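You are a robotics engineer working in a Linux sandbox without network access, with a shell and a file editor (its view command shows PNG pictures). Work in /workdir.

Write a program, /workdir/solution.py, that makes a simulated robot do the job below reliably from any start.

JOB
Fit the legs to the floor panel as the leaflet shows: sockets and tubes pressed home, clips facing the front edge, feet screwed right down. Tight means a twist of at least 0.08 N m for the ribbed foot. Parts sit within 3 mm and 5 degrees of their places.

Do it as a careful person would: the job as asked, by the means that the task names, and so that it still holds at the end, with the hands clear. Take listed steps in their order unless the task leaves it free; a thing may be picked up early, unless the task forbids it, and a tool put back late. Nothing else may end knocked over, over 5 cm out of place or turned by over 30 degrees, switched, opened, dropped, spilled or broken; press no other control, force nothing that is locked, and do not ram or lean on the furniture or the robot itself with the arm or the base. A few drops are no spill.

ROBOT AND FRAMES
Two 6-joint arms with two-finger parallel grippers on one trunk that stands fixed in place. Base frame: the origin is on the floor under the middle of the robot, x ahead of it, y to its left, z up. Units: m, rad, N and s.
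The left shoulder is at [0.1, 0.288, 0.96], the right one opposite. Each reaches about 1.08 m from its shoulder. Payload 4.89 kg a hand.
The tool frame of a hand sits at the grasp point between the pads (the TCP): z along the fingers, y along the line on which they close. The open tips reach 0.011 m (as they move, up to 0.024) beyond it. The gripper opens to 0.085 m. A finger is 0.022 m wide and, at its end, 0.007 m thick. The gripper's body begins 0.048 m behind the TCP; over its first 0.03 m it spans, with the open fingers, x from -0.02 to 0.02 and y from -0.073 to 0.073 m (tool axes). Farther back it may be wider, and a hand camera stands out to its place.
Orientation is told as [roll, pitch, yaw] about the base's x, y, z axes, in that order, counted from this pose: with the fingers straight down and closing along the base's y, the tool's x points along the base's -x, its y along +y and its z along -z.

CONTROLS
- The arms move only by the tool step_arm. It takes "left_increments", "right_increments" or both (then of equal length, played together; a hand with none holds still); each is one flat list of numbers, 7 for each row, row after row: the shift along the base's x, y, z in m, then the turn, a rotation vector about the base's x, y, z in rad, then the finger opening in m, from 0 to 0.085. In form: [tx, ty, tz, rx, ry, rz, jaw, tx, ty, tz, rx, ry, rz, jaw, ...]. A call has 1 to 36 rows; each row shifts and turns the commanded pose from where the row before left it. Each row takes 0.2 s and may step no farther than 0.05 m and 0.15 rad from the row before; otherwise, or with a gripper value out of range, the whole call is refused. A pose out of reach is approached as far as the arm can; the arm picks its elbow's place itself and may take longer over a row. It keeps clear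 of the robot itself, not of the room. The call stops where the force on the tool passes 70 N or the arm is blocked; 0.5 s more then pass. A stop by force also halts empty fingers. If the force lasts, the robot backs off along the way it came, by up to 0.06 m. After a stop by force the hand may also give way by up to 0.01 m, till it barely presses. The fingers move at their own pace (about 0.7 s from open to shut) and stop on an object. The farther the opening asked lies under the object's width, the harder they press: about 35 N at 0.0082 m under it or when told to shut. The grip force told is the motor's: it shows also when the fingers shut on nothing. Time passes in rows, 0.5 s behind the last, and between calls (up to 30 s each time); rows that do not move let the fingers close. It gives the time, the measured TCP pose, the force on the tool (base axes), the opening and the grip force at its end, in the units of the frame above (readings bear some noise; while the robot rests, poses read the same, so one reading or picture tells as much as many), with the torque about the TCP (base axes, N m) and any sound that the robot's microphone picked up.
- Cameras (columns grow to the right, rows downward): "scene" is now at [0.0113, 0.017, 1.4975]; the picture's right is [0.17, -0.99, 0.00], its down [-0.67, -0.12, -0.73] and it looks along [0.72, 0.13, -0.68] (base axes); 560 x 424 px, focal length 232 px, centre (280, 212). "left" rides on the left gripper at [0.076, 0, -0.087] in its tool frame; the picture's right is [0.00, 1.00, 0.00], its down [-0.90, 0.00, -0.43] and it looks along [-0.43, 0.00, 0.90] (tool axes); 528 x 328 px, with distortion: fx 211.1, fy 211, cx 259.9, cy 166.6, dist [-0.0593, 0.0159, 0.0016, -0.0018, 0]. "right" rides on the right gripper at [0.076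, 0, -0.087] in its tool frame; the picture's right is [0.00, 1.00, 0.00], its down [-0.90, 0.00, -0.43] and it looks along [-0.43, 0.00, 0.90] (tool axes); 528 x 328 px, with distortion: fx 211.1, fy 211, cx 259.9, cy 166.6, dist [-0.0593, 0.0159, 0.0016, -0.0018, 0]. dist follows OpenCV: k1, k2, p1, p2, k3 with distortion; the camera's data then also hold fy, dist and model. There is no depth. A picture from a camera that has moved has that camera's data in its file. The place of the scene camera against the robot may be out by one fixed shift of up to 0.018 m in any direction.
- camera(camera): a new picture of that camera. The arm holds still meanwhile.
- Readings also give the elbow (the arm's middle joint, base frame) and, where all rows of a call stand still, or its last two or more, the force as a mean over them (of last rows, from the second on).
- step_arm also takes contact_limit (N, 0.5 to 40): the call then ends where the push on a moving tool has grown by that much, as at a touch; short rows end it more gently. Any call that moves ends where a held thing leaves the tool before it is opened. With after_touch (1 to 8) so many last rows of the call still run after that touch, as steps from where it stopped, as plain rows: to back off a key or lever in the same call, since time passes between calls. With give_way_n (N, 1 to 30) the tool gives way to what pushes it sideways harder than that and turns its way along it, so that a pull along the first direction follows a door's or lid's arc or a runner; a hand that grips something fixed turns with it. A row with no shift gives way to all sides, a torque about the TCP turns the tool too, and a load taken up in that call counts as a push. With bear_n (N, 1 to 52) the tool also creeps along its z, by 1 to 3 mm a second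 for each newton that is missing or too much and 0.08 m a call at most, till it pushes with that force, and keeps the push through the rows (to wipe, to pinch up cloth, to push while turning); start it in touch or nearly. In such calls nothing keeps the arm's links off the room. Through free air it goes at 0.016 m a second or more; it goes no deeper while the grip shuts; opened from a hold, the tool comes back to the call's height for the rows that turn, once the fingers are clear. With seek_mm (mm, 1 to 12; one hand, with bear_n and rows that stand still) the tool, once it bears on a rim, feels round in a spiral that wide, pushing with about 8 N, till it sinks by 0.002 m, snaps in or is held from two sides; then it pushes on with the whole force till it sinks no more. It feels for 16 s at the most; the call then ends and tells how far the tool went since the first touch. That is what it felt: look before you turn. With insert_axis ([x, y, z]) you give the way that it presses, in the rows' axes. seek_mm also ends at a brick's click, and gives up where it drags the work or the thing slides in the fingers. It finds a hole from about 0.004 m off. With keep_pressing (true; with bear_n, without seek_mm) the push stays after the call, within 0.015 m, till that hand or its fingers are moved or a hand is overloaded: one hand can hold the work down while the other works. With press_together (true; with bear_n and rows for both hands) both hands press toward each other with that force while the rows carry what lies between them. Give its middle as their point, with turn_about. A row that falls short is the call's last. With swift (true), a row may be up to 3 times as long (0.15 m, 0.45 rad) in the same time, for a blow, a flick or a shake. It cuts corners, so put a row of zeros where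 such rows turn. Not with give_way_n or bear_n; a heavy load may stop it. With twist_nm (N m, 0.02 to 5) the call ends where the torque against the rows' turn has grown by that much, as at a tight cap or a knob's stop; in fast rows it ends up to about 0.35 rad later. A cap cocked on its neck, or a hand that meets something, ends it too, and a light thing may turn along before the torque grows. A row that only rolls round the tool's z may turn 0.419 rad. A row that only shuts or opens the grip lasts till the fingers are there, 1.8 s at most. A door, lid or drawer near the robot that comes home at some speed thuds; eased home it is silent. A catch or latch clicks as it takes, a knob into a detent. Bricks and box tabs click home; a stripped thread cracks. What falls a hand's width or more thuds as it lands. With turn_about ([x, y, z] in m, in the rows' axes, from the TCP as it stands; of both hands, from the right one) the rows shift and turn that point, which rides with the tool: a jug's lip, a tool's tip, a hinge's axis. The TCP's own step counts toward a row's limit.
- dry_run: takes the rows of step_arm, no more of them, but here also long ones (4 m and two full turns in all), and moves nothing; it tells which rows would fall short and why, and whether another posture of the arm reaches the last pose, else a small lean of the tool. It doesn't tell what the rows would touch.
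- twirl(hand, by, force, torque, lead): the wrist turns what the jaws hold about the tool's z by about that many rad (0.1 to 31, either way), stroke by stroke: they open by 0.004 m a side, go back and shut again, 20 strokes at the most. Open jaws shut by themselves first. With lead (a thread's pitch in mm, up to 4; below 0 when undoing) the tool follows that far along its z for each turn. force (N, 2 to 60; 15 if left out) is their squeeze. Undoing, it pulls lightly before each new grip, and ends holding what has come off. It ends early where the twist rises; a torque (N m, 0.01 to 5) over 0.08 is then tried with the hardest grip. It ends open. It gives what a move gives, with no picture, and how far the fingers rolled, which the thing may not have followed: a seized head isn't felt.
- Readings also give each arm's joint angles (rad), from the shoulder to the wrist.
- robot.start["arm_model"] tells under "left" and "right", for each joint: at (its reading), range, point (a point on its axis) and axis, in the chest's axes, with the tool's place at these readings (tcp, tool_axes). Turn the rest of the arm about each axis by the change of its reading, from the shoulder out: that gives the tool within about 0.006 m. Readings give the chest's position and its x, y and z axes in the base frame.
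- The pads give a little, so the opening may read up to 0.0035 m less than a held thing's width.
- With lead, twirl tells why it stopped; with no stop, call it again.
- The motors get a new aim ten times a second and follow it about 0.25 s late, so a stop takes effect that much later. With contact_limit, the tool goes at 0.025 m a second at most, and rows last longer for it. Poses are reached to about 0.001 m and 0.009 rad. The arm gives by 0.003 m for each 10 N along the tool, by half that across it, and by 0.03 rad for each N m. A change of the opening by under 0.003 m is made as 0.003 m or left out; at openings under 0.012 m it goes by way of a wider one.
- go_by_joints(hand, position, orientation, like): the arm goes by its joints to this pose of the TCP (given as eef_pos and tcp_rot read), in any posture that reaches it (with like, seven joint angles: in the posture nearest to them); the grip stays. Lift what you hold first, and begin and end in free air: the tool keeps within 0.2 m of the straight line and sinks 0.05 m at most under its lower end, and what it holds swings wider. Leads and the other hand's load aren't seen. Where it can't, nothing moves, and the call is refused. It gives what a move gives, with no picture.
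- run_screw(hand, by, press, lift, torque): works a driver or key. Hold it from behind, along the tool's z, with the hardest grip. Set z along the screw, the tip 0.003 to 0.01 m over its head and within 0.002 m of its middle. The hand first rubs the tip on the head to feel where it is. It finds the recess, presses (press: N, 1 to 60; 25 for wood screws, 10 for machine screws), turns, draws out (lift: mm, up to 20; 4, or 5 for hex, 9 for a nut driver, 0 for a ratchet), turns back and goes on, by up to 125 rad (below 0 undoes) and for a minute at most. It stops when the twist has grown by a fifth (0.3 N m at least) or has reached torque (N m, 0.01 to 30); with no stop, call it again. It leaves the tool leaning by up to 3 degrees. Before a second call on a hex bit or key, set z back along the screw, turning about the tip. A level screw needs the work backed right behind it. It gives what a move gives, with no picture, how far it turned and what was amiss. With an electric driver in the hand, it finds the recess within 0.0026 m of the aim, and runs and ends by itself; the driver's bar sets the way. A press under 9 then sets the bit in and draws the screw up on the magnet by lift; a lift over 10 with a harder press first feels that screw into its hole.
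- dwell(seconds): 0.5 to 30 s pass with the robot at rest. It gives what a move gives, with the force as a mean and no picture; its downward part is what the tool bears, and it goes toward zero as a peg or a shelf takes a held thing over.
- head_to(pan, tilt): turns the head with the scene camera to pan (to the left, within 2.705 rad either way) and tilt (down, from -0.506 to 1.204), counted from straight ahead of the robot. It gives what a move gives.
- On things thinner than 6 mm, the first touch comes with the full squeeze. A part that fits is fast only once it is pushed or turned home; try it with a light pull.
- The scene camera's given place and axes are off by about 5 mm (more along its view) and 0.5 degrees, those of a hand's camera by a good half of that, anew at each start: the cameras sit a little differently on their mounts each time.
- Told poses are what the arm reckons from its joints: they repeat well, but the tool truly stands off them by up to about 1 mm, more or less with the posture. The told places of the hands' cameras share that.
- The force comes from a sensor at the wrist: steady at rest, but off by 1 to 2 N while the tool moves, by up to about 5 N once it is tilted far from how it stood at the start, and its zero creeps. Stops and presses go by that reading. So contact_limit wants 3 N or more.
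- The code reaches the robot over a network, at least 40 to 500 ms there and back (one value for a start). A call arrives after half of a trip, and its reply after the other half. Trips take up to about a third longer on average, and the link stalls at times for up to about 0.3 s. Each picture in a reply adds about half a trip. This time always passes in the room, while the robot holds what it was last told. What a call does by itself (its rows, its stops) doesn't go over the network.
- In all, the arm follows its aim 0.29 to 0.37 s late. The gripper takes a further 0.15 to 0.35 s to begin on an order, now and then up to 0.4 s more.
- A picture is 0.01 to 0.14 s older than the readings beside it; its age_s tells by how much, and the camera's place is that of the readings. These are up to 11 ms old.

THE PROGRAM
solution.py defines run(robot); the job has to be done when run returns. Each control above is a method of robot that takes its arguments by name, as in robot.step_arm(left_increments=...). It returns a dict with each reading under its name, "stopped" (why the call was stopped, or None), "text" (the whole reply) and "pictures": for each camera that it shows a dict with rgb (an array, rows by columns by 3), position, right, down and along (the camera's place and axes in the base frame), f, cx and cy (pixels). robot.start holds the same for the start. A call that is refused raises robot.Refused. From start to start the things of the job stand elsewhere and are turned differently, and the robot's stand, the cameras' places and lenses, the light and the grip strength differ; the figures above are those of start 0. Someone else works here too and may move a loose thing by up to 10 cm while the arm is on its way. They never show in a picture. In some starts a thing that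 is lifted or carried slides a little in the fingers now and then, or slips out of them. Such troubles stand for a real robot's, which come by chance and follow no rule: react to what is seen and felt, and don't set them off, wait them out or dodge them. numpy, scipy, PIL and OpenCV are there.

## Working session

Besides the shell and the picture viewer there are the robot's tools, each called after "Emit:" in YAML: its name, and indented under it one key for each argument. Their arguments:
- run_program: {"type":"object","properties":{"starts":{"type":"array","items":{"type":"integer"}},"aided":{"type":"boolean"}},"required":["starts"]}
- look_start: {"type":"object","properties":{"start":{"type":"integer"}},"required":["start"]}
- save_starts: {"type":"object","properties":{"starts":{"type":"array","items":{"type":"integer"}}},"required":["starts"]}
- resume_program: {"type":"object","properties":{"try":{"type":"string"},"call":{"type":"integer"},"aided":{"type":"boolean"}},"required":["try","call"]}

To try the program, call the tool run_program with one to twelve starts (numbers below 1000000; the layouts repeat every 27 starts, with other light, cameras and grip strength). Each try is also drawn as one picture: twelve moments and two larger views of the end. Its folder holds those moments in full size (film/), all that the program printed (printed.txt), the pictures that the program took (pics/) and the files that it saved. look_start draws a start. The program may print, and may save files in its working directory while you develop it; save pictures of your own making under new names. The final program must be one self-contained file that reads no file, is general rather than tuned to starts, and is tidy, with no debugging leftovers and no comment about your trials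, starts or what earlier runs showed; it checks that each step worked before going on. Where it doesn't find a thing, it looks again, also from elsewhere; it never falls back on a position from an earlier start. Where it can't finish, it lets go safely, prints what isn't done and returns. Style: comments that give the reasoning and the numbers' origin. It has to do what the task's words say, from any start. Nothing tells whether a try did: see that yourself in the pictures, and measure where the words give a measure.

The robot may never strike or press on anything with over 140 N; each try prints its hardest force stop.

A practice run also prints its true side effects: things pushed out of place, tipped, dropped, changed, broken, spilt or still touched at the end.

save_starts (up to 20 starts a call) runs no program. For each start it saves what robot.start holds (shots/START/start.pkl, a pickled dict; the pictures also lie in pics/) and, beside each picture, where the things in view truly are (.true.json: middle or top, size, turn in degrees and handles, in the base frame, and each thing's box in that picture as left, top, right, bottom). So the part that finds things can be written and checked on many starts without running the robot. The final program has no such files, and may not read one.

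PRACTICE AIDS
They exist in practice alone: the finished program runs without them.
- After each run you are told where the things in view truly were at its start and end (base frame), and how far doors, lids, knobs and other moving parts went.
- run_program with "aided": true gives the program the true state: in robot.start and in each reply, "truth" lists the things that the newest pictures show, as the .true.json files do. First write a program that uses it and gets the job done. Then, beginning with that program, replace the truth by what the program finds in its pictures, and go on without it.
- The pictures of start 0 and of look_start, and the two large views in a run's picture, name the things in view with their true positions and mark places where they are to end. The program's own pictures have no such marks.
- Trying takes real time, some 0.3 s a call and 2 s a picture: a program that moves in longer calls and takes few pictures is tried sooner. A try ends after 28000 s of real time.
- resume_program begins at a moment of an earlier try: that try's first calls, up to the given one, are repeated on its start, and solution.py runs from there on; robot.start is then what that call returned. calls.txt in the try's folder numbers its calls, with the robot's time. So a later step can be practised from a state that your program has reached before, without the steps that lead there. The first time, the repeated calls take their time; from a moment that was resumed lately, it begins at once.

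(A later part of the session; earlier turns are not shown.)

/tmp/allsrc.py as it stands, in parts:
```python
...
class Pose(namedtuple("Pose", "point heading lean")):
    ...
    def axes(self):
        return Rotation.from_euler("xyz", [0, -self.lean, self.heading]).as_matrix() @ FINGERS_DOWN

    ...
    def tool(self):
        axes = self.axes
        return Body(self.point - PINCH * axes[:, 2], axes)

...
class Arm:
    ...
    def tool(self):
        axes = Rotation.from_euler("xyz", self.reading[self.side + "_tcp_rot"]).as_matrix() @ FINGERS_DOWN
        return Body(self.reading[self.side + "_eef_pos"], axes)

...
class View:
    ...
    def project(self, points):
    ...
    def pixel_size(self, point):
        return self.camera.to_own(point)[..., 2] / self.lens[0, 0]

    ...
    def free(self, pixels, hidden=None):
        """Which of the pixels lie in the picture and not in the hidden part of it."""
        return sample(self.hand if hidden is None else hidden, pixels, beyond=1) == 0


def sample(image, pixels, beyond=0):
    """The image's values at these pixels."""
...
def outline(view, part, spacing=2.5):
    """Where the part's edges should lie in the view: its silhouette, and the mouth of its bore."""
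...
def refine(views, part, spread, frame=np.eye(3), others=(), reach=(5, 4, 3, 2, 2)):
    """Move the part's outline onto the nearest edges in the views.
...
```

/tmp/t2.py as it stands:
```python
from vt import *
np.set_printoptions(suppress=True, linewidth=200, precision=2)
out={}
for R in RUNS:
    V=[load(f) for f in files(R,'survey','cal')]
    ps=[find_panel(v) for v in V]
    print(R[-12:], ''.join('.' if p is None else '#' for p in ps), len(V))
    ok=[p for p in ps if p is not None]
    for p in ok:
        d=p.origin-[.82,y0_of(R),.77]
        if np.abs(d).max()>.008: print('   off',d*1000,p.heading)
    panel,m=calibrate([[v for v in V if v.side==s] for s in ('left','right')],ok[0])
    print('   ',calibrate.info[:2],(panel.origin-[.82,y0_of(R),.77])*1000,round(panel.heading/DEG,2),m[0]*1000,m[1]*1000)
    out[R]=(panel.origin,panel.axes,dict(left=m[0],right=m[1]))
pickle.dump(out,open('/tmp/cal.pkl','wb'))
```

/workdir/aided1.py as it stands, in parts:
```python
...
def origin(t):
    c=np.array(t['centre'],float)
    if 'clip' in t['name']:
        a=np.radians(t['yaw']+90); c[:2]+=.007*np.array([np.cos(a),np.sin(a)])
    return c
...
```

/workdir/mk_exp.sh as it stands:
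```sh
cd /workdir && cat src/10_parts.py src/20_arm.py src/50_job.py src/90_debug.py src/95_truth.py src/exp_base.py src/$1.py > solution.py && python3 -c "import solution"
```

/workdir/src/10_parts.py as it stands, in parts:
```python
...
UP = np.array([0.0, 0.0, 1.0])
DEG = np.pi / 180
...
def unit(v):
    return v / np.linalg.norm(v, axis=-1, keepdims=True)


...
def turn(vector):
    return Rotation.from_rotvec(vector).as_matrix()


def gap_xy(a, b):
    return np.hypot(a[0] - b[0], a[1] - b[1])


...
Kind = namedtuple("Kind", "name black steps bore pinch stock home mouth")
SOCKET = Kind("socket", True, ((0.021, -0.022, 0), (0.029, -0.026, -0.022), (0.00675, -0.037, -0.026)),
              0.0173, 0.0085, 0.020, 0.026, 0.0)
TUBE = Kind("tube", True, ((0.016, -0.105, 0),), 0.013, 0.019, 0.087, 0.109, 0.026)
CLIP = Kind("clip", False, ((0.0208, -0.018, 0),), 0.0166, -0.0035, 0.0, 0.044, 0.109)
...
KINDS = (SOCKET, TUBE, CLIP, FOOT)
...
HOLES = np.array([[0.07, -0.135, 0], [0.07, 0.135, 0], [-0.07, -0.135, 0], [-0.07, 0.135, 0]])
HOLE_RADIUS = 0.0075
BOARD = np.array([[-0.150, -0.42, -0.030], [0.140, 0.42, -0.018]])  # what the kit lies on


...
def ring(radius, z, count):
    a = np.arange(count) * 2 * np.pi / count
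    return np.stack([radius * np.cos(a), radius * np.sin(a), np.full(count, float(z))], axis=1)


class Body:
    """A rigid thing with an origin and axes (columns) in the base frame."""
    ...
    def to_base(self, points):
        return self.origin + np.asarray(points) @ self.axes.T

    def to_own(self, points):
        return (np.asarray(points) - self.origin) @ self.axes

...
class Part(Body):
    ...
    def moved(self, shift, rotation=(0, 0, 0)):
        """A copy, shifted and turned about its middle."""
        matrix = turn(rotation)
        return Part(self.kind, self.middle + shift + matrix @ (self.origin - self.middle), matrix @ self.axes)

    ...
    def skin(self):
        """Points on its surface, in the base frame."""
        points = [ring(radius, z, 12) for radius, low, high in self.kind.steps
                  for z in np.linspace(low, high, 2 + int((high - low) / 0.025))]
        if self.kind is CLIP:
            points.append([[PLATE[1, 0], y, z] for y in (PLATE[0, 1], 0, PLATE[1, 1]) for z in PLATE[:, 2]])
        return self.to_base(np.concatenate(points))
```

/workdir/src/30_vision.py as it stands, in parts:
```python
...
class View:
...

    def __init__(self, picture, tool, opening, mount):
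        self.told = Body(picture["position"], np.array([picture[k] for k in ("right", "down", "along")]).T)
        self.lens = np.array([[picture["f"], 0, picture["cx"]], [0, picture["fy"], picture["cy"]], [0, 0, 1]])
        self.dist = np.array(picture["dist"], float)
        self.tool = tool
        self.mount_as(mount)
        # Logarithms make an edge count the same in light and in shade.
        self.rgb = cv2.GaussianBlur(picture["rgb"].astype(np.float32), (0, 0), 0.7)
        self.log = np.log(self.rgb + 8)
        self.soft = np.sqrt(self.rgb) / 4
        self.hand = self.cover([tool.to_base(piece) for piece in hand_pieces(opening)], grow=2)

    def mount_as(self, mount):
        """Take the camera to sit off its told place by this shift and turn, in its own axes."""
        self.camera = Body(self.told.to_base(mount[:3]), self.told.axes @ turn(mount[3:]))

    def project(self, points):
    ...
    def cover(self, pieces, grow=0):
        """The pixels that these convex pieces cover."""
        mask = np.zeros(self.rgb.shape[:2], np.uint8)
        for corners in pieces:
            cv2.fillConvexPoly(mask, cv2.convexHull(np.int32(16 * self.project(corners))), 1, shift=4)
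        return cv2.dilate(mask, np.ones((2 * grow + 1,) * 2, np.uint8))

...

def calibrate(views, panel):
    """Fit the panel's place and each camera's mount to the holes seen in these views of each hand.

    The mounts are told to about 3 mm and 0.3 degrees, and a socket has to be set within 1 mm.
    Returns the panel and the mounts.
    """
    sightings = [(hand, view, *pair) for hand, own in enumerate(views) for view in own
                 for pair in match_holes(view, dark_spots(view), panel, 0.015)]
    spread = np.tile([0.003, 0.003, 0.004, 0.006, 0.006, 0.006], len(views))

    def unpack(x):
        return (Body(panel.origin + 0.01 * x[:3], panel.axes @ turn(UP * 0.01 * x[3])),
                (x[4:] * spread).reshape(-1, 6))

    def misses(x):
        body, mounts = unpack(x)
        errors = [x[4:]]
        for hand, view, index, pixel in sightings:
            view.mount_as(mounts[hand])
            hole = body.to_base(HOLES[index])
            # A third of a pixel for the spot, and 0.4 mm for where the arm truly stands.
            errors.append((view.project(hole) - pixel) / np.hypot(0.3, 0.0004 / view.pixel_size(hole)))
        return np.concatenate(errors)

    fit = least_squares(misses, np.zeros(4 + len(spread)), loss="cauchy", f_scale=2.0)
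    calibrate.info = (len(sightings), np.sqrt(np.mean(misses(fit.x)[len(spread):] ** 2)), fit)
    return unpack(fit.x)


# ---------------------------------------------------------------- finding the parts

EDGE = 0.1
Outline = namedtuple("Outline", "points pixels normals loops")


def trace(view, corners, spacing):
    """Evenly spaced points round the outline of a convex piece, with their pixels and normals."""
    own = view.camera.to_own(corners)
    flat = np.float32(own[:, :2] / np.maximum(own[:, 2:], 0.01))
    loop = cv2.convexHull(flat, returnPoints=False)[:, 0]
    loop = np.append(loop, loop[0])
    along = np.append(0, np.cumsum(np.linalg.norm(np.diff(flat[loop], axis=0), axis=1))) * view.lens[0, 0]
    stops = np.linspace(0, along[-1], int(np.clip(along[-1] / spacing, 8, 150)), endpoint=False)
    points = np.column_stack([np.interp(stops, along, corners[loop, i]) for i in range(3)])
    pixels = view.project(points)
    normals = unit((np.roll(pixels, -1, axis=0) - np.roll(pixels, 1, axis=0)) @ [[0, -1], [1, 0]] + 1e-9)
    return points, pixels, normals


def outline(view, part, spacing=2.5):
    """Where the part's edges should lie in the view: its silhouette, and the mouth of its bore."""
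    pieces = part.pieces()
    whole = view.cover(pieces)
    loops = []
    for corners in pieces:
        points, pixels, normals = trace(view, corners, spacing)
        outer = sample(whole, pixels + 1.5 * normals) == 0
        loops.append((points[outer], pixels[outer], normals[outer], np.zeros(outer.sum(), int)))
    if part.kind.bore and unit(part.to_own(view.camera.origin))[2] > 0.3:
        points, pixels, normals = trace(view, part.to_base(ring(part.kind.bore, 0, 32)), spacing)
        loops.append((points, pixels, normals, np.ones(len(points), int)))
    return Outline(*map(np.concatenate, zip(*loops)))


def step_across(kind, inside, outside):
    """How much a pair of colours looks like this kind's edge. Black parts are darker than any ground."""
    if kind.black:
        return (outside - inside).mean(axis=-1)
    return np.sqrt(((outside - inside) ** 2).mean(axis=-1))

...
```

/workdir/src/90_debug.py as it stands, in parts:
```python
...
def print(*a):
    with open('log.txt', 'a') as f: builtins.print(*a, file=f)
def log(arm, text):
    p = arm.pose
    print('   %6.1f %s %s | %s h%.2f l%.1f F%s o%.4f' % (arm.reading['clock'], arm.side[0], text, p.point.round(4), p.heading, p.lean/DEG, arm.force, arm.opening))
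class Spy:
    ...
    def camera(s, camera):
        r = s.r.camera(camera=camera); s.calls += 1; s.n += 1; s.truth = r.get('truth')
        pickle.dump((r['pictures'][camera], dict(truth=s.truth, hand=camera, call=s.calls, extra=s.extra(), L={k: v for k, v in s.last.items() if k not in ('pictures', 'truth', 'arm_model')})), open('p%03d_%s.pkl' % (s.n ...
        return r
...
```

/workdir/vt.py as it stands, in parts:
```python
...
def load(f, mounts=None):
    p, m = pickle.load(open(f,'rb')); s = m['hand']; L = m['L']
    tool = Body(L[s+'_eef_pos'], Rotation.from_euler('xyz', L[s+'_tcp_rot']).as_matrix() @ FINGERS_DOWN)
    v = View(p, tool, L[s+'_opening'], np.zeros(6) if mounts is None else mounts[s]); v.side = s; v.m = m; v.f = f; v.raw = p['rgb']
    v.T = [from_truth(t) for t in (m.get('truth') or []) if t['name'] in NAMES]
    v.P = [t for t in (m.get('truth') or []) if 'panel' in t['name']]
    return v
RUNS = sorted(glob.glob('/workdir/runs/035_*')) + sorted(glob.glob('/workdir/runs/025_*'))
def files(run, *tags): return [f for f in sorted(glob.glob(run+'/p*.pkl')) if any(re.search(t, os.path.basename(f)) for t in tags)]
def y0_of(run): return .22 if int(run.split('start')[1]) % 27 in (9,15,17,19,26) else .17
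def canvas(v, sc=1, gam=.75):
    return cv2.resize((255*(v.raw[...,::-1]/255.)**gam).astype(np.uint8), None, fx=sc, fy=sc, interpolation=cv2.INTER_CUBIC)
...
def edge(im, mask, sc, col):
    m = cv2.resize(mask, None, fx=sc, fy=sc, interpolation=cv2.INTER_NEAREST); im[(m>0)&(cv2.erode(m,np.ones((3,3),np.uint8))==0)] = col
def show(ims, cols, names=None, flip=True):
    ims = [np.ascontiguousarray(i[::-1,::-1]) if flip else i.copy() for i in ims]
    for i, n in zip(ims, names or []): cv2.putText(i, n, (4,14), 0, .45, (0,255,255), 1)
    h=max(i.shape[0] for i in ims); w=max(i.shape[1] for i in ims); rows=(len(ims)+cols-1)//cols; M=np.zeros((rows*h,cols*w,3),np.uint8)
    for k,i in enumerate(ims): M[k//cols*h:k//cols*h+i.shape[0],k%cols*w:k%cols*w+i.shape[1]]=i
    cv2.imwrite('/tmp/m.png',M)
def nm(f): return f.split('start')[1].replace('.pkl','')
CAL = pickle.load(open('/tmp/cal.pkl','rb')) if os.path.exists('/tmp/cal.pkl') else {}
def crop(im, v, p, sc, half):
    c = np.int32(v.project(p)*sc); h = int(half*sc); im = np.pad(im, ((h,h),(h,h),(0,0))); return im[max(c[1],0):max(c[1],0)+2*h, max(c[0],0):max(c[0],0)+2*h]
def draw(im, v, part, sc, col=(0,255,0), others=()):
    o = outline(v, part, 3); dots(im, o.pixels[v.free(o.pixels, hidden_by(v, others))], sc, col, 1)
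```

View /tmp/m.png

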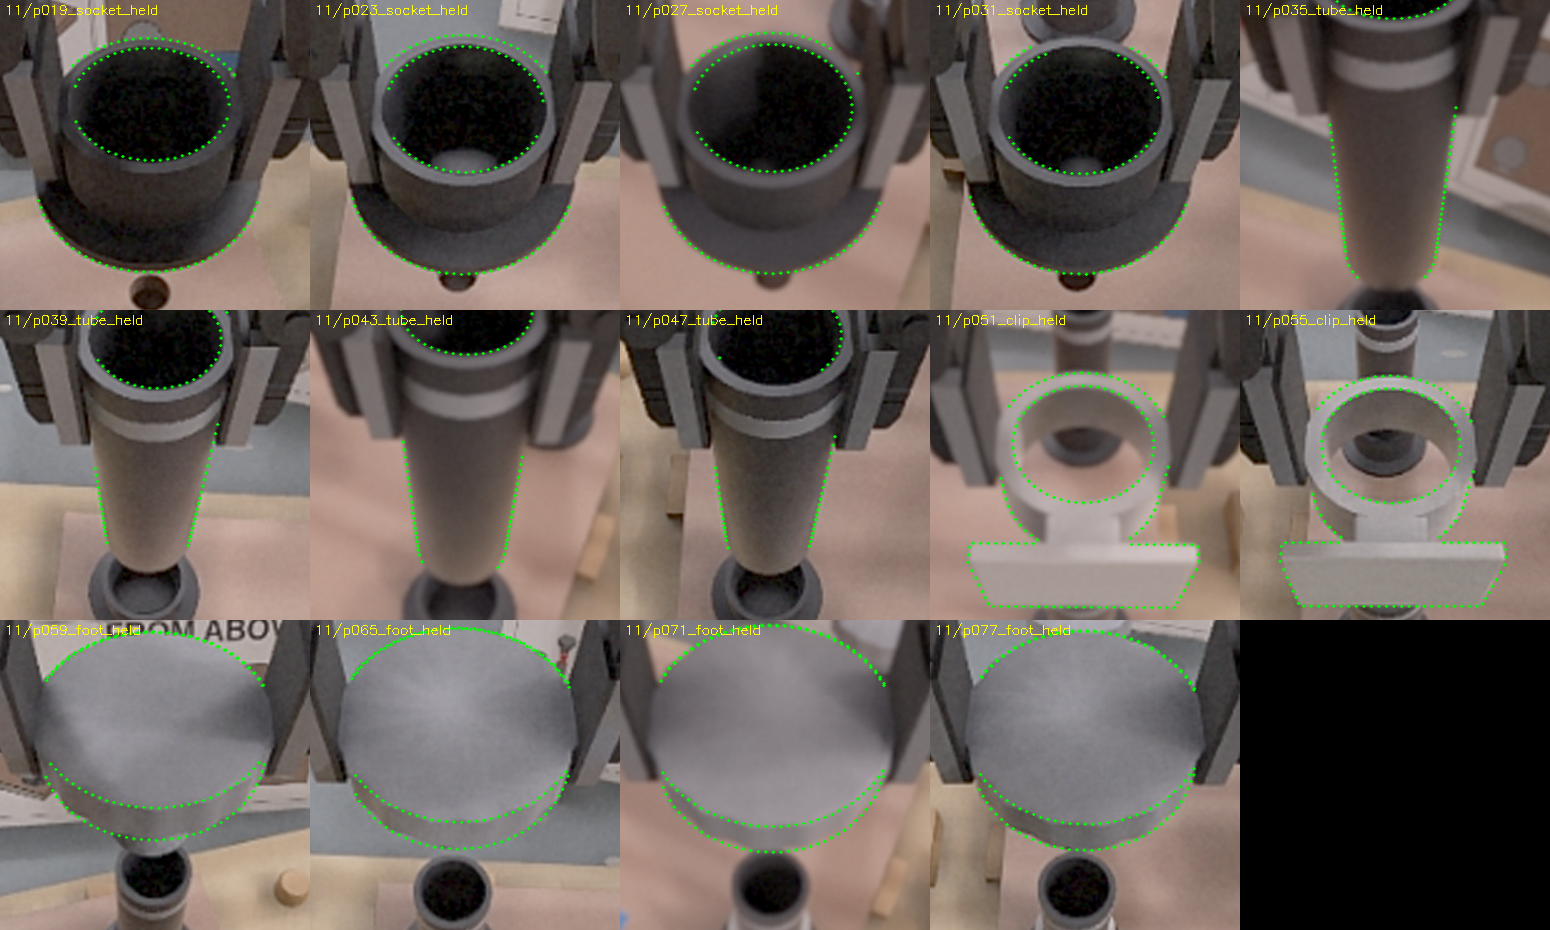

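```bash
cd /workdir; python3 - <<'EOF'
s=open('src/10_parts.py').read()
s=s.replace("HOLE_RADIUS = 0.0075\n","HOLE_RADIUS = 0.0075\nHOLE = Kind(\"hole\", True, ((HOLE_RADIUS, 0, 0),), 0, 0, 0, 0, 0)\n")
open('src/10_parts.py','w').write(s)
EOF
cat > /tmp/t6.py <<'EOF'
from vt import *
np.set_printoptions(suppress=True, linewidth=200, precision=2)
S={}; ims=[]; N=[]
for R in RUNS[:8]:
  off=CAL[R][0]-[.82,y0_of(R),.77]; panel=Body(*CAL[R][:2])
  for f in files(R,'held'):
    v=load(f,CAL[R][2]); k,o,A=v.m['extra'][v.side]; K={k.name:k for k in KINDS}[k]
    p=Part(K,v.tool.to_base(o),v.tool.axes@A)
    t=min([q for q in v.T if q.kind is K],key=lambda q:np.linalg.norm(q.origin-p.origin))
    oth=[q.moved(off) for q in v.T if q is not t]
    fr=np.column_stack([np.cross(v.tool.axes[:,1],UP),v.tool.axes[:,1],UP])
    q,sh=refine([v],p,[.002,.0015,.002,0.005,0.03,.1*(k=='clip')],fr,others=[x for x in oth if x.kind.black and K.black])
    h=min(HOLES,key=lambda h:gap_xy(panel.to_base(h),p.origin))
    TK={'socket':HOLE,'tube':SOCKET}.get(k,TUBE)
    g=Part(TK,panel.to_base(h+UP*K.mouth))
    if TK is HOLE:
        if not v.P: continue
        tt=np.array(v.P[0]['centre'])+turn(UP*np.radians(v.P[0]['yaw']+90))@h
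    else:
        c=[x for x in v.T if x.kind is TK and gap_xy(x.origin,g.origin)<.01 and x is not t]
        if not c: continue
        tt=c[0].origin
    oth=[x for x in oth if not(x.kind is TK and gap_xy(x.origin,g.origin)<.01)]+[q]
    g2,sh2=refine([v],g,[.002,.002,.0002,.005,.005,0],others=oth)
    d=((g2.origin-q.lower_end)-(tt-t.lower_end))*1000@fr
    S.setdefault(k,[]).append([*d[:2],*((g2.origin-tt-off)*1000@fr)[:2],sh2,refine.info[1],*(refine.info[0]*v.pixel_size(g.origin)*1000)])
    if R==RUNS[1]:
        im=canvas(v,4,.6); draw(im,v,g2,4,others=oth); ims.append(crop(im,v,g.origin,4,38)); N.append(nm(f))
print('rel (ahead,left), target, share, n, swell')
for k,a in S.items():
    a=np.array(a); print(k,len(a),'\n mean',a.mean(0),'\n sd  ',a.std(0),'\n min ',a.min(0),'\n max ',a.max(0))
show(ims,5,N)
EOF
./py /tmp/t6.py
```

```text
rel (ahead,left), target, share, n, swell
socket 32 
 mean [-0.08 -0.11  0.32 -0.07  1.   10.16 -0.06  0.  ] 
 sd   [0.43 0.42 0.37 0.5  0.   3.05 0.05 0.  ] 
 min  [-0.87 -0.82 -0.43 -0.92  1.    7.   -0.28  0.  ] 
 max  [ 0.86  0.75  1.14  1.97  1.   19.    0.01  0.  ]
tube 31 
 mean [-0.6  -0.07  0.15  0.24  0.95 72.94 -0.2   0.01] 
 sd   [0.62 0.55 0.45 0.55 0.05 9.54 0.08 0.08] 
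 min  [-1.55 -1.   -0.65 -0.69  0.85 62.   -0.36 -0.19] 
 max  [ 1.38  1.14  1.15  2.13  1.   89.   -0.03  0.15]
clip 15 
 mean [ -0.84  -0.45  -0.01  -0.07   0.07 160.47   0.05  -0.07] 
 sd   [ 0.6   0.69  0.51  0.48  0.25 62.82  0.05  0.07] 
 min  [-1.89 -1.47 -0.96 -1.02  0.    1.   -0.03 -0.21] 
 max  [  0.43   1.25   1.04   1.18   1.   200.     0.13   0.03]
foot 31 
 mean [-0.28 -0.25  0.34 -0.09  0.65 42.1  -0.14 -0.07] 
 sd   [0.77 0.43 0.6  0.47 0.11 7.89 0.07 0.11] 
 min  [-2.33 -1.25 -0.6  -1.    0.44 30.   -0.32 -0.28] 
 max  [ 1.12  0.91  1.78  1.51  0.84 62.   -0.02  0.16]
```

View /tmp/m.png

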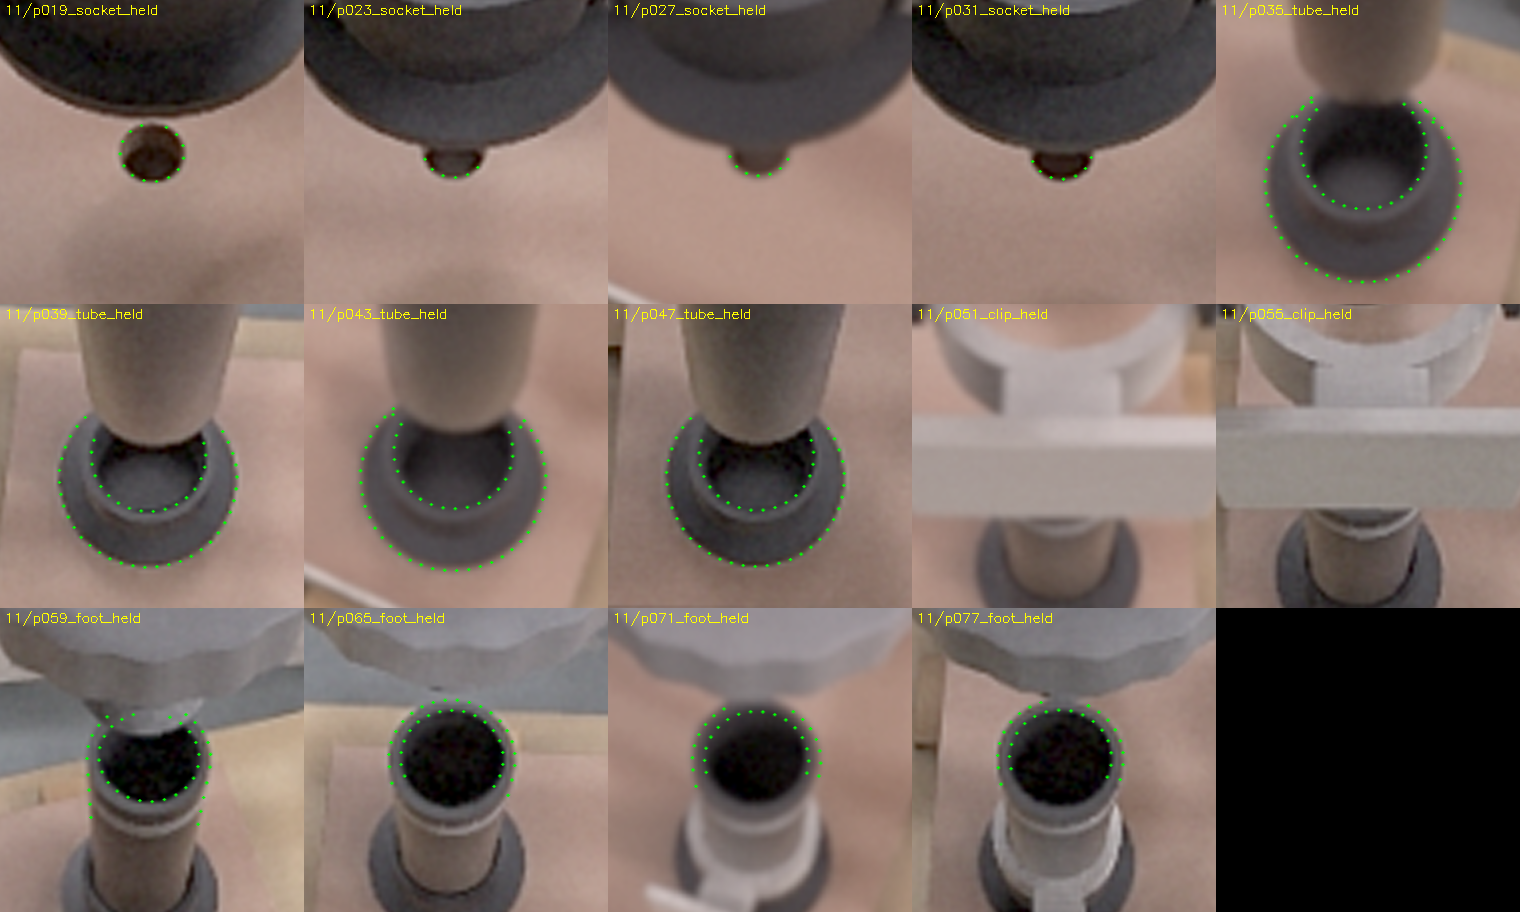

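```bash
cd /workdir; cat > /tmp/t7.py <<'EOF'
from vt import *
np.set_printoptions(suppress=True, linewidth=200, precision=2)
S={}
G=np.array([[x,y,0] for x in np.linspace(-.05,.05,5) for y in np.linspace(-.1,.1,9)])
for R in RUNS:
  off=CAL[R][0]-[.82,y0_of(R),.77]; panel=Body(*CAL[R][:2]); ref={}
  for s in ('left','right'):
    c=[]
    for f in files(R,'cal'):
        v=load(f,CAL[R][2])
        if v.side==s: px=v.project(panel.to_base(G)); c.append(sample(v.rgb,px)[v.free(px)])
    ref[s]=np.median(np.concatenate(c),0)
  print(R[-8:],ref)
  for f in files(R,'survey','near','held'):
    v=load(f,CAL[R][2]); n=np.log((v.rgb+8)/(ref[v.side]+8))
    def add(k,px):
        px=px[v.free(px)]; c=sample(n,px); S.setdefault(k,[]).append(np.c_[c[:,1],c[:,2]-c[:,0],c[:,1]-c[:,0]])
    for p in v.T:
        p=p.moved(off)
        if gap_xy(p.origin,v.tool.origin)>.15: continue
        o=outline(v,p); m=o.loops==0; add(p.kind.name+' '+f.split('_')[-1][:4],(o.pixels-2*o.normals)[m])
    add('panel',v.project(panel.to_base(G))); add('board',v.project(panel.to_base([[-.138,y,-.018] for y in np.linspace(-.4,.4,30)])))
    add('table',v.project(panel.to_base([[-.19,y,-.03] for y in np.linspace(-.4,.4,30)])))
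for k in sorted(S):
    a=np.concatenate(S[k]); print('%-12s'%k,*[np.percentile(a[:,i],[5,25,50,75,95]) for i in range(3)])
EOF
./py /tmp/t7.py
```

```text
_start10 {'left': array([148.24, 110.43,  91.64], dtype=float32), 'right': array([159.27, 119.12,  96.72], dtype=float32)}
_start11 {'left': array([128.89,  97.4 ,  86.6 ], dtype=float32), 'right': array([142.6 , 101.79,  87.9 ], dtype=float32)}
_start12 {'left': array([166.58, 122.18, 100.3 ], dtype=float32), 'right': array([215.54, 157.46, 129.7 ], dtype=float32)}
_start13 {'left': array([159.98, 113.07,  89.27], dtype=float32), 'right': array([170.28, 127.15, 104.99], dtype=float32)}
_start14 {'left': array([140.07, 101.42,  85.25], dtype=float32), 'right': array([172.54, 125.8 , 103.83], dtype=float32)}
_start15 {'left': array([134.55,  96.89,  75.52], dtype=float32), 'right': array([149.32, 109.87,  88.27], dtype=float32)}
_start16 {'left': array([141.47,  98.  ,  78.87], dtype=float32), 'right': array([147.55, 103.84,  84.35], dtype=float32)}
5_start7 {'left': array([127.11,  85.44,  67.71], dtype=float32), 'right': array([163.78, 110.27,  88.4 ], dtype=float32)}
5_start3 {'left': array([117.91,  86.86,  72.81], dtype=float32), 'right': array([170.76, 123.46,  98.92], dtype=float32)}
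5_start4 {'left': array([152.78, 108.88,  87.14], dtype=float32), 'right': array([173.77, 123.44,  98.84], dtype=float32)}
5_start5 {'left': array([155.86, 107.23,  85.69], dtype=float32), 'right': array([183.39, 134.1 , 111.67], dtype=float32)}
5_start9 {'left': array([145.18, 105.86,  86.17], dtype=float32), 'right': array([177.43, 134.05, 111.24], dtype=float32)}
board        [-0.34 -0.    0.1   0.19  0.32] [-0.13 -0.08 -0.04 -0.02 -0.  ] [0.03 0.06 0.07 0.08 0.09]
clip held    [-0.96 -0.21 -0.04  0.14  0.33] [0.12 0.21 0.28 0.32 0.35] [0.1  0.15 0.18 0.2  0.22]
clip near    [-0.94 -0.28  0.15  0.39  0.54] [0.01 0.13 0.26 0.32 0.35] [0.06 0.12 0.17 0.2  0.22]
clip surv    [-0.7  -0.44  0.12  0.31  0.52] [0.03 0.13 0.28 0.32 0.34] [0.07 0.12 0.18 0.2  0.22]
foot held    [-0.69 -0.36 -0.08  0.13  0.3 ] [0.12 0.26 0.34 0.38 0.41] [0.1  0.16 0.2  0.22 0.24]
foot near    [-0.77 -0.31 -0.09  0.06  0.28] [0.07 0.25 0.33 0.38 0.41] [0.09 0.16 0.19 0.21 0.23]
foot surv    [-0.35 -0.13  0.01  0.13  0.27] [0.28 0.34 0.36 0.38 0.4 ] [0.17 0.19 0.21 0.22 0.23]
panel        [-0.29 -0.12 -0.01  0.09  0.26] [-0.08 -0.04 -0.01  0.02  0.15] [-0.04 -0.02 -0.01  0.02  0.09]
socket held  [-1.79 -1.14 -0.86 -0.56 -0.12] [-0.02  0.16  0.26  0.33  0.41] [0.   0.09 0.14 0.19 0.24]
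socket near  [-1.68 -1.19 -0.82 -0.58 -0.25] [-0.06  0.13  0.24  0.32  0.37] [-0.01  0.08  0.14  0.18  0.21]
socket surv  [-1.31 -1.06 -0.92 -0.76 -0.33] [0.11 0.23 0.27 0.31 0.36] [0.08 0.13 0.15 0.18 0.2 ]
table        [-0.57 -0.28 -0.16 -0.04  0.14] [0.41 0.43 0.44 0.45 0.47] [0.26 0.27 0.28 0.29 0.3 ]
tube held    [-1.59 -0.9  -0.62 -0.37  0.06] [-0.1   0.04  0.22  0.35  0.42] [0.01 0.05 0.13 0.2  0.24]
tube near    [-1.62 -0.89 -0.67 -0.5  -0.17] [-0.14 -0.06  0.08  0.32  0.41] [0.01 0.04 0.08 0.19 0.24]
tube surv    [-1.29 -1.02 -0.87 -0.73 -0.53] [-0.21 -0.12 -0.    0.35  0.41] [-0.    0.03  0.07  0.19  0.23]
```

```bash
cd /workdir; python3 - <<'EOF'
s=open('src/30_vision.py').read()
i=s.index('# ---------------------------------------------------------------- finding the parts')
s=s[:i]+'''# ---------------------------------------------------------------- finding the parts

EDGE = 0.1          # a clear edge: a step of a thirtieth of the range, several times the grain
FOUND = 0.55        # the score from which an outline is taken for the part
Outline = namedtuple("Outline", "points pixels normals inner")


def trace(view, corners, spacing):
    """Evenly spaced points round the outline of a convex piece, with their pixels and normals."""
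    own = view.camera.to_own(corners)
    flat = np.float32(own[:, :2] / np.maximum(own[:, 2:], 0.01))
    loop = cv2.convexHull(flat, returnPoints=False)[:, 0]
    loop = np.append(loop, loop[0])
    along = np.append(0, np.cumsum(np.linalg.norm(np.diff(flat[loop], axis=0), axis=1))) * view.lens[0, 0]
    stops = np.linspace(0, along[-1], int(np.clip(along[-1] / spacing, 8, 150)), endpoint=False)
    points = np.column_stack([np.interp(stops, along, corners[loop, i]) for i in range(3)])
    pixels = view.project(points)
    normals = unit((np.roll(pixels, -1, axis=0) - np.roll(pixels, 1, axis=0)) @ [[0, -1], [1, 0]] + 1e-9)
    return points, pixels, normals


def outline(view, part, spacing=2.5):
    """Where the part's edges should lie in the view: its silhouette, and the inner ring on its end."""
    pieces = part.pieces()
    whole = view.cover(pieces)
    loops = []
    for corners in pieces:
        points, pixels, normals = trace(view, corners, spacing)
        outer = sample(whole, pixels + 1.5 * normals) == 0
        loops.append((points[outer], pixels[outer], normals[outer], np.zeros(outer.sum(), bool)))
    ends = {1: 0, -1: -part.length} if len(part.kind.steps) == 1 else {1: 0}
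    for way, z in ends.items():
        if part.kind.bore and way * unit(part.to_own(view.camera.origin) - UP * z)[2] > 0.3:
            points, pixels, normals = trace(view, part.to_base(ring(part.kind.bore, z, 32)), spacing)
            loops.append((points, pixels, normals, np.ones(len(points), bool)))
    return Outline(*map(np.concatenate, zip(*loops)))


def step_across(kind, inside, outside):
    """How much a pair of colours looks like this kind's edge. Black parts are darker than any ground."""
    if kind.black:
        return (outside - inside).mean(axis=-1)
    return np.sqrt(((outside - inside) ** 2).mean(axis=-1))


def hidden_by(view, part, others):
    """What is no use for the part's silhouette (all other things) and for its inner ring (nearer ones)."""
    nearer = [other for other in others if view.pixel_size(other.origin) < view.pixel_size(part.origin)]
    return [view.hand | view.cover([piece for other in some for piece in other.pieces()], grow=1)
            for some in (others, nearer)]


def visible(view, line, hidden, pixels):
    return np.where(line.inner, view.free(pixels, hidden[1]), view.free(pixels + line.normals, hidden[0]))


def tally(view, part, hidden, shifts=np.zeros((1, 3))):
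    """For each shift of the part: its outline's points that match, that can be seen, and that there are."""
    line = outline(view, part, spacing=4)
    pixels = view.project(line.points + shifts[:, None])
    inside, outside = (sample(view.soft, pixels + way * line.normals) for way in (-1.5, 1.5))
    match = np.clip(step_across(part.kind, inside, outside) / (2 * EDGE), 0, 1)
    # Inside a clip's ring lies the ground, so its colour is taken from outside that edge.
    side = np.where(line.inner & (part.kind is CLIP), 1.0, -1.5)[:, None]
    match *= 0.3 + 0.7 * sample(view.coloured[part.kind.black], pixels + side * line.normals)
    seen = visible(view, line, hidden, pixels)
    return (match * seen).sum(axis=1), seen.sum(axis=1), np.full(len(shifts), len(line.points))


def score(views, part, others=()):
    """The share of the outline that matches, over the views. Most of it has to show in one of them."""
    match, seen, count = np.array([tally(view, part, hidden_by(view, part, others)) for view in views])[..., 0].T
    return match.sum() / max(seen.sum(), 1) * min(1, (seen / count).max() / 0.6)


def refine(views, part, spread, frame=np.eye(3), others=(), reach=(5, 4, 3, 2, 2)):
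    """Move the part's outline onto the nearest edges in the views, reaching so many pixels for them.

    The spread is how far its place may be off, along and about the frame's axes.
    """
    start, x = part, np.zeros(6)
    spread, hidden = np.array(spread), [hidden_by(view, part, others) for view in views]
    for width in reach:
        rows, misses, weights = [], [], []
        for view, masks in zip(views, hidden):
            line = outline(view, part)
            points, pixels, normals, inner = (field[visible(view, line, masks, line.pixels)] for field in line)
            if not len(points):
                continue
            offsets = np.arange(-width - 1, width + 1.01, 0.25)
            profile = sample(view.soft, pixels[:, None] + offsets[:, None] * normals[:, None])
            steps, offsets = step_across(part.kind, profile[:, :-8], profile[:, 8:]), offsets[5:-5]
            peaks = (steps[:, 1:-1] >= steps[:, :-2]) & (steps[:, 1:-1] >= steps[:, 2:])
            merit = np.minimum(steps[:, 1:-1], 3 * EDGE) * peaks * np.exp(-(offsets / width) ** 2)
            misses.append(offsets[merit.argmax(axis=1)])
            weights.append(np.clip(merit.max(axis=1) / EDGE - 0.4, 0, 1))
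            moves = [*frame.T, *(np.cross(axis, points - part.middle) for axis in frame.T)]
            slopes = [((view.project(points + 1e-4 * move) - pixels) * normals).sum(axis=1) / 1e-4 for move in moves]
            # Blur moves all of an edge outward or inward alike, so each may swell by a third of a pixel.
            rows.append(np.column_stack([np.transpose(slopes) * spread, 0.3 * inner, 0.3 * ~inner]))
        if not rows:
            break
        rows, misses, weights = map(np.concatenate, (rows, misses, weights))
        change = np.zeros(8)
        for scale in (width, width / 2, width / 4, width / 4):
            trusted = rows.T * weights / (1 + ((misses - rows @ change) / scale) ** 2)
            change = np.linalg.solve(trusted @ rows + np.eye(8), trusted @ misses - np.append(x, [0, 0]))
        x += change[:6]
        part = start.moved(frame @ (x * spread)[:3], frame @ (x * spread)[3:])
    return part


def proposals(view, template, origins, hidden):
    """Scores and copies of the template at the best of these origins, one for each 4 cm square.

    Within a square the silhouette hardly changes, so it is drawn once and slid about.
    """
    fits = cv2.dilate(view.coloured[template.kind.black], np.ones((3, 3))) * (hidden == 0)
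    probes = template.skin()[::5] - template.origin
    origins = origins[sample(fits, view.project(origins[:, None] + probes)).mean(axis=1) > 0.4]
    squares = np.floor(origins[:, :2] / 0.04) @ [1, 1000]
    for square in np.unique(squares):
        near = origins[squares == square]
        part = Part(template.kind, near.mean(axis=0), template.axes)
        match, seen, count = tally(view, part, [hidden, hidden], near - part.origin)
        scores = match / np.maximum(seen, 0.6 * count)
        yield scores.max(), Part(part.kind, near[scores.argmax()], part.axes)
'''
s=s.replace("def __init__(self, picture, tool, opening, mount):","def __init__(self, picture, tool, opening, mount, tint):")
s=s.replace('''        self.soft = np.sqrt(self.rgb) / 4
''','''        self.soft = np.sqrt(self.rgb) / 4
        # Against the panel's colour (the tint), black parts are under 0.6 times as bright, and the
        # grey and white ones as bright or so, with a third more blue to their red.
        red, green, blue = np.moveaxis(np.float32(self.log - tint), -1, 0)
        self.coloured = {True: np.clip((-0.3 - green) / 0.2, 0, 1),
                         False: np.clip((green + 0.65) / 0.2, 0, 1) * np.clip((blue - red - 0.08) / 0.1, 0, 1)}
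''')
s=s.replace('''def calibrate(''','''def tint_of(views, panel):
    """The panel's colour in these views, as a reference for the camera's exposure and colour cast."""
    face = panel.to_base(list(product(np.linspace(-0.05, 0.05, 5), np.linspace(-0.1, 0.1, 9), [0])))
    colours = [sample(view.log, view.project(face))[view.free(view.project(face))] for view in views]
    return np.median(np.concatenate(colours), axis=0)


def calibrate(''')
open('src/30_vision.py','w').write(s)
s=open('vt.py').read()
s=s.replace("np.zeros(6) if mounts is None else mounts[s])","*((np.zeros(6),np.zeros(3)) if mounts is None else mounts[s]))")
s=s.replace("o.pixels[v.free(o.pixels, hidden_by(v, others))]","o.pixels[visible(v, o, hidden_by(v, part, others), o.pixels)]")
open('vt.py','w').write(s)
s=open('/tmp/t2.py').read()
s=s.replace("dict(left=m[0],right=m[1])","{s:(m[i],tint_of([v for v in V if v.side==s],panel)) for i,s in enumerate(('left','right'))}")
open('/tmp/t2.py','w').write(s)
EOF
./py /tmp/t2.py | tail -2
cat > /tmp/t8.py <<'EOF'
from vt import *
import time
np.set_printoptions(suppress=True, linewidth=200, precision=2)
for R in RUNS:
  off=CAL[R][0]-[.82,y0_of(R),.77]; panel=Body(*CAL[R][:2])
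  V=[load(f,CAL[R][2]) for f in files(R,'survey')]
  T=[]
  for v in V:
    for p in v.T:
        if all(np.linalg.norm(p.origin+off-q.origin)>.005 for q in T): T.append(p.moved(off))
  t0=time.time(); line=R[-8:]
  for K in KINDS:
    o=panel.to_base(np.array(list(product(np.arange(-.16,.16,.003),np.arange(-.44,.44,.003),[K.stock]))))
    props=[]
    for v,sg in ((V[0],-1),(V[2],1)):
        oo=o[sg*(o[:,1]-panel.origin[1])>-.01]
        for h in (np.arange(0,360,20) if K is CLIP else [0]):
            props+=list(proposals(v,Part(K,[0,0,0],turn(UP*h*DEG)),oo,v.hand))
    props.sort(key=lambda a:-a[0])
    tr=[t for t in T if t.kind is K]
    best=[max([s for s,p in props if np.linalg.norm(p.origin-t.origin)<.006] or [0]) for t in tr]
    false=max([s for s,p in props if all(np.linalg.norm(p.origin-t.origin)>.02 for t in tr)] or [0])
    line+=' | %s %s f%.2f n%d'%(K.name,np.array(best),false,len(props))
  print(line,'%.1fs'%(time.time()-t0))
EOF
./py /tmp/t8.py
```

```text
s/025_start9 ..##............ 16
    (38, np.float64(0.41101429062323896)) [-0.83  1.1   0.2 ] 0.11 [-2.19  0.58 -0.02 -3.85 -0.15 -1.03] [ 1.82  1.96 -0.19 -6.49 -1.87 -0.89]
_start10 | socket [0.9  0.84 0.99 1.  ] f0.73 n93 | tube [0.94 0.89 0.85 0.95] f0.97 n83 | clip [0.9  0.82] f0.70 n2329 | foot [0.98 0.97 0.99 0.97] f0.73 n129 5.9s
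_start11 | socket [0.98 0.95 0.98 1.  ] f0.70 n74 | tube [0.95 0.92 0.85 0.94] f0.91 n64 | clip [0.93 0.82] f0.74 n2350 | foot [0.97 0.98 0.99 0.98] f0.73 n134 5.7s
_start12 | socket [0.91 0.82 0.99 0.99] f0.70 n95 | tube [0.89 0.87 0.94 1.  ] f0.93 n94 | clip [0.91 0.84] f0.71 n2301 | foot [0.97 0.96 0.99 0.98] f0.76 n128 5.7s
_start13 | socket [0.91 0.84 0.98 1.  ] f0.69 n104 | tube [0.88 0.83 0.88 0.99] f0.91 n95 | clip [0.84 0.78] f0.72 n2298 | foot [1.   0.92 0.98 0.99] f0.74 n126 5.7s
_start14 | socket [0.98 0.88 1.   1.  ] f0.69 n88 | tube [0.94 0.9  0.88 0.97] f0.92 n79 | clip [0.82 0.8 ] f0.71 n2311 | foot [0.98 0.95 1.   0.98] f0.72 n129 5.8s
_start15 | socket [0.96 0.74 0.99 1.  ] f0.70 n92 | tube [0.93 0.9  0.96 0.98] f0.90 n80 | clip [0.81 0.82] f0.69 n2359 | foot [0.97 0.93 0.97 0.99] f0.76 n135 5.3s
_start16 | socket [0.98 0.9  0.99 1.  ] f0.69 n91 | tube [0.96 0.93 0.9  0.97] f0.92 n80 | clip [0.88 0.82] f0.69 n2341 | foot [0.97 0.97 0.99 0.99] f0.76 n134 4.9s
5_start7 | socket [0.94 0.87 1.   1.  ] f0.68 n72 | tube [0.   0.8  0.89 0.94] f0.92 n66 | clip [0.89 0.82] f0.69 n2410 | foot [0.97 0.94 0.98 0.95] f0.73 n133 4.6s
5_start3 | socket [0.97 0.88 1.   0.99] f0.70 n83 | tube [0.94 0.89 0.94 0.99] f0.93 n80 | clip [0.93 0.84] f0.70 n2363 | foot [0.98 0.95 0.99 0.99] f0.70 n134 4.7s
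5_start4 | socket [0.9  0.83 0.98 0.99] f0.72 n91 | tube [0.92 0.79 0.84 1.  ] f0.93 n86 | clip [0.91 0.78] f0.93 n2276 | foot [0.99 0.98 1.   0.98] f0.74 n127 4.7s
5_start5 | socket [0.98 0.92 1.   1.  ] f0.73 n94 | tube [0.97 0.89 0.   0.97] f0.96 n85 | clip [0.91 0.86] f0.71 n2354 | foot [0.97 0.98 0.99 0.99] f0.77 n133 5.0s
5_start9 | socket [0.99 0.75 1.   1.  ] f0.70 n86 | tube [0.91 0.9  0.94 0.97] f0.92 n78 | clip [0.85 0.83] f0.72 n2333 | foot [0.97 0.94 0.99 1.  ] f0.80 n131 5.6s
```

```bash
cd /workdir; python3 - <<'EOF'
s=open('src/30_vision.py').read()
s=s.replace('''    seen = visible(view, line, hidden, pixels)
    return (match * seen).sum(axis=1), seen.sum(axis=1), np.full(len(shifts), len(line.points))
''','''    # Each direction of edge counts alike, or a tube's long sides would outvote its ends.
    alike = np.exp(8 * (line.normals @ line.normals.T - 1)) * (line.inner == line.inner[:, None])
    weights = 1 / alike.sum(axis=1)
    seen = visible(view, line, hidden, pixels) * weights / weights.sum()
    return (match * seen).sum(axis=1), seen.sum(axis=1)
''')
s=s.replace('''For each shift of the part: its outline's points that match, that can be seen, and that there are.''','''For each shift of the part, the share of its outline that matches and the share that can be seen.''')
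s=s.replace('''    match, seen, count = np.array([tally(view, part, hidden_by(view, part, others)) for view in views])[..., 0].T
    return match.sum() / max(seen.sum(), 1) * min(1, (seen / count).max() / 0.6)
''','''    match, seen = np.array([tally(view, part, hidden_by(view, part, others)) for view in views])[..., 0].T
    return match.sum() / (seen.sum() + 1e-9) * min(1, seen.max() / 0.6)
''')
s=s.replace('''        match, seen, count = tally(view, part, [hidden, hidden], near - part.origin)
        scores = match / np.maximum(seen, 0.6 * count)
''','''        match, seen = tally(view, part, [hidden, hidden], near - part.origin)
        scores = match / np.maximum(seen, 0.6)
''')
s=s.replace('''    inside, outside = (sample(view.soft, pixels + way * line.normals) for way in (-1.5, 1.5))
    match = np.clip(step_across(part.kind, inside, outside) / (2 * EDGE), 0, 1)
''','''    far_in, inside, outside, far_out = (sample(view.soft, pixels + way * line.normals) for way in (-4, -1.3, 1.3, 4))
    step = step_across(part.kind, inside, outside)
    # It has to be the edge itself, not the flank of a stronger one beside it.
    beside = np.maximum(step_across(part.kind, far_in, inside), step_across(part.kind, outside, far_out))
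    match = np.clip(step / np.maximum(1.5 * EDGE, 1.5 * beside), 0, 1)
''')
open('src/30_vision.py','w').write(s)
EOF
./py /tmp/t8.py
```

```text
_start10 | socket [0.84 0.74 0.92 0.82] f0.53 n93 | tube [0.74 0.84 0.69 0.84] f0.68 n83 | clip [0.66 0.58] f0.55 n2329 | foot [0.85 0.85 0.9  0.85] f0.53 n129 9.6s
_start11 | socket [0.91 0.82 0.89 0.8 ] f0.55 n74 | tube [0.85 0.89 0.73 0.83] f0.67 n64 | clip [0.7  0.57] f0.52 n2350 | foot [0.84 0.85 0.91 0.85] f0.52 n134 6.4s
_start12 | socket [0.87 0.8  0.88 0.83] f0.55 n95 | tube [0.78 0.84 0.84 0.92] f0.70 n94 | clip [0.71 0.62] f0.53 n2301 | foot [0.85 0.86 0.87 0.8 ] f0.52 n128 4.9s
_start13 | socket [0.82 0.79 0.87 0.85] f0.51 n104 | tube [0.71 0.79 0.73 0.85] f0.69 n95 | clip [0.61 0.54] f0.54 n2298 | foot [0.86 0.83 0.89 0.84] f0.52 n126 5.1s
_start14 | socket [0.88 0.77 0.95 0.9 ] f0.60 n88 | tube [0.75 0.82 0.82 0.88] f0.71 n79 | clip [0.61 0.68] f0.54 n2311 | foot [0.87 0.89 0.91 0.85] f0.51 n129 4.9s
_start15 | socket [0.8  0.57 0.93 0.94] f0.60 n92 | tube [0.63 0.77 0.86 0.92] f0.67 n80 | clip [0.56 0.63] f0.51 n2359 | foot [0.84 0.8  0.84 0.85] f0.45 n135 5.0s
_start16 | socket [0.88 0.77 0.86 0.82] f0.56 n91 | tube [0.8  0.86 0.71 0.87] f0.70 n80 | clip [0.67 0.55] f0.55 n2341 | foot [0.86 0.85 0.89 0.85] f0.54 n134 5.0s
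5_start7 | socket [0.83 0.75 0.86 0.91] f0.58 n72 | tube [0.   0.79 0.86 0.91] f0.68 n66 | clip [0.61 0.69] f0.53 n2410 | foot [0.81 0.88 0.88 0.86] f0.51 n133 5.2s
5_start3 | socket [0.87 0.73 0.96 0.86] f0.61 n83 | tube [0.78 0.85 0.87 0.96] f0.67 n80 | clip [0.66 0.62] f0.55 n2363 | foot [0.85 0.83 0.89 0.85] f0.48 n134 4.9s
5_start4 | socket [0.8  0.74 0.86 0.8 ] f0.54 n91 | tube [0.64 0.67 0.68 0.83] f0.68 n86 | clip [0.62 0.58] f0.63 n2276 | foot [0.87 0.88 0.88 0.84] f0.55 n127 4.8s
5_start5 | socket [0.92 0.79 0.88 0.92] f0.57 n94 | tube [0.76 0.81 0.8  0.89] f0.71 n85 | clip [0.66 0.6 ] f0.52 n2354 | foot [0.85 0.87 0.88 0.86] f0.60 n133 5.0s
5_start9 | socket [0.92 0.62 0.87 0.91] f0.56 n86 | tube [0.81 0.88 0.84 0.87] f0.70 n78 | clip [0.67 0.56] f0.58 n2333 | foot [0.85 0.84 0.9  0.86] f0.60 n131 5.1s
```

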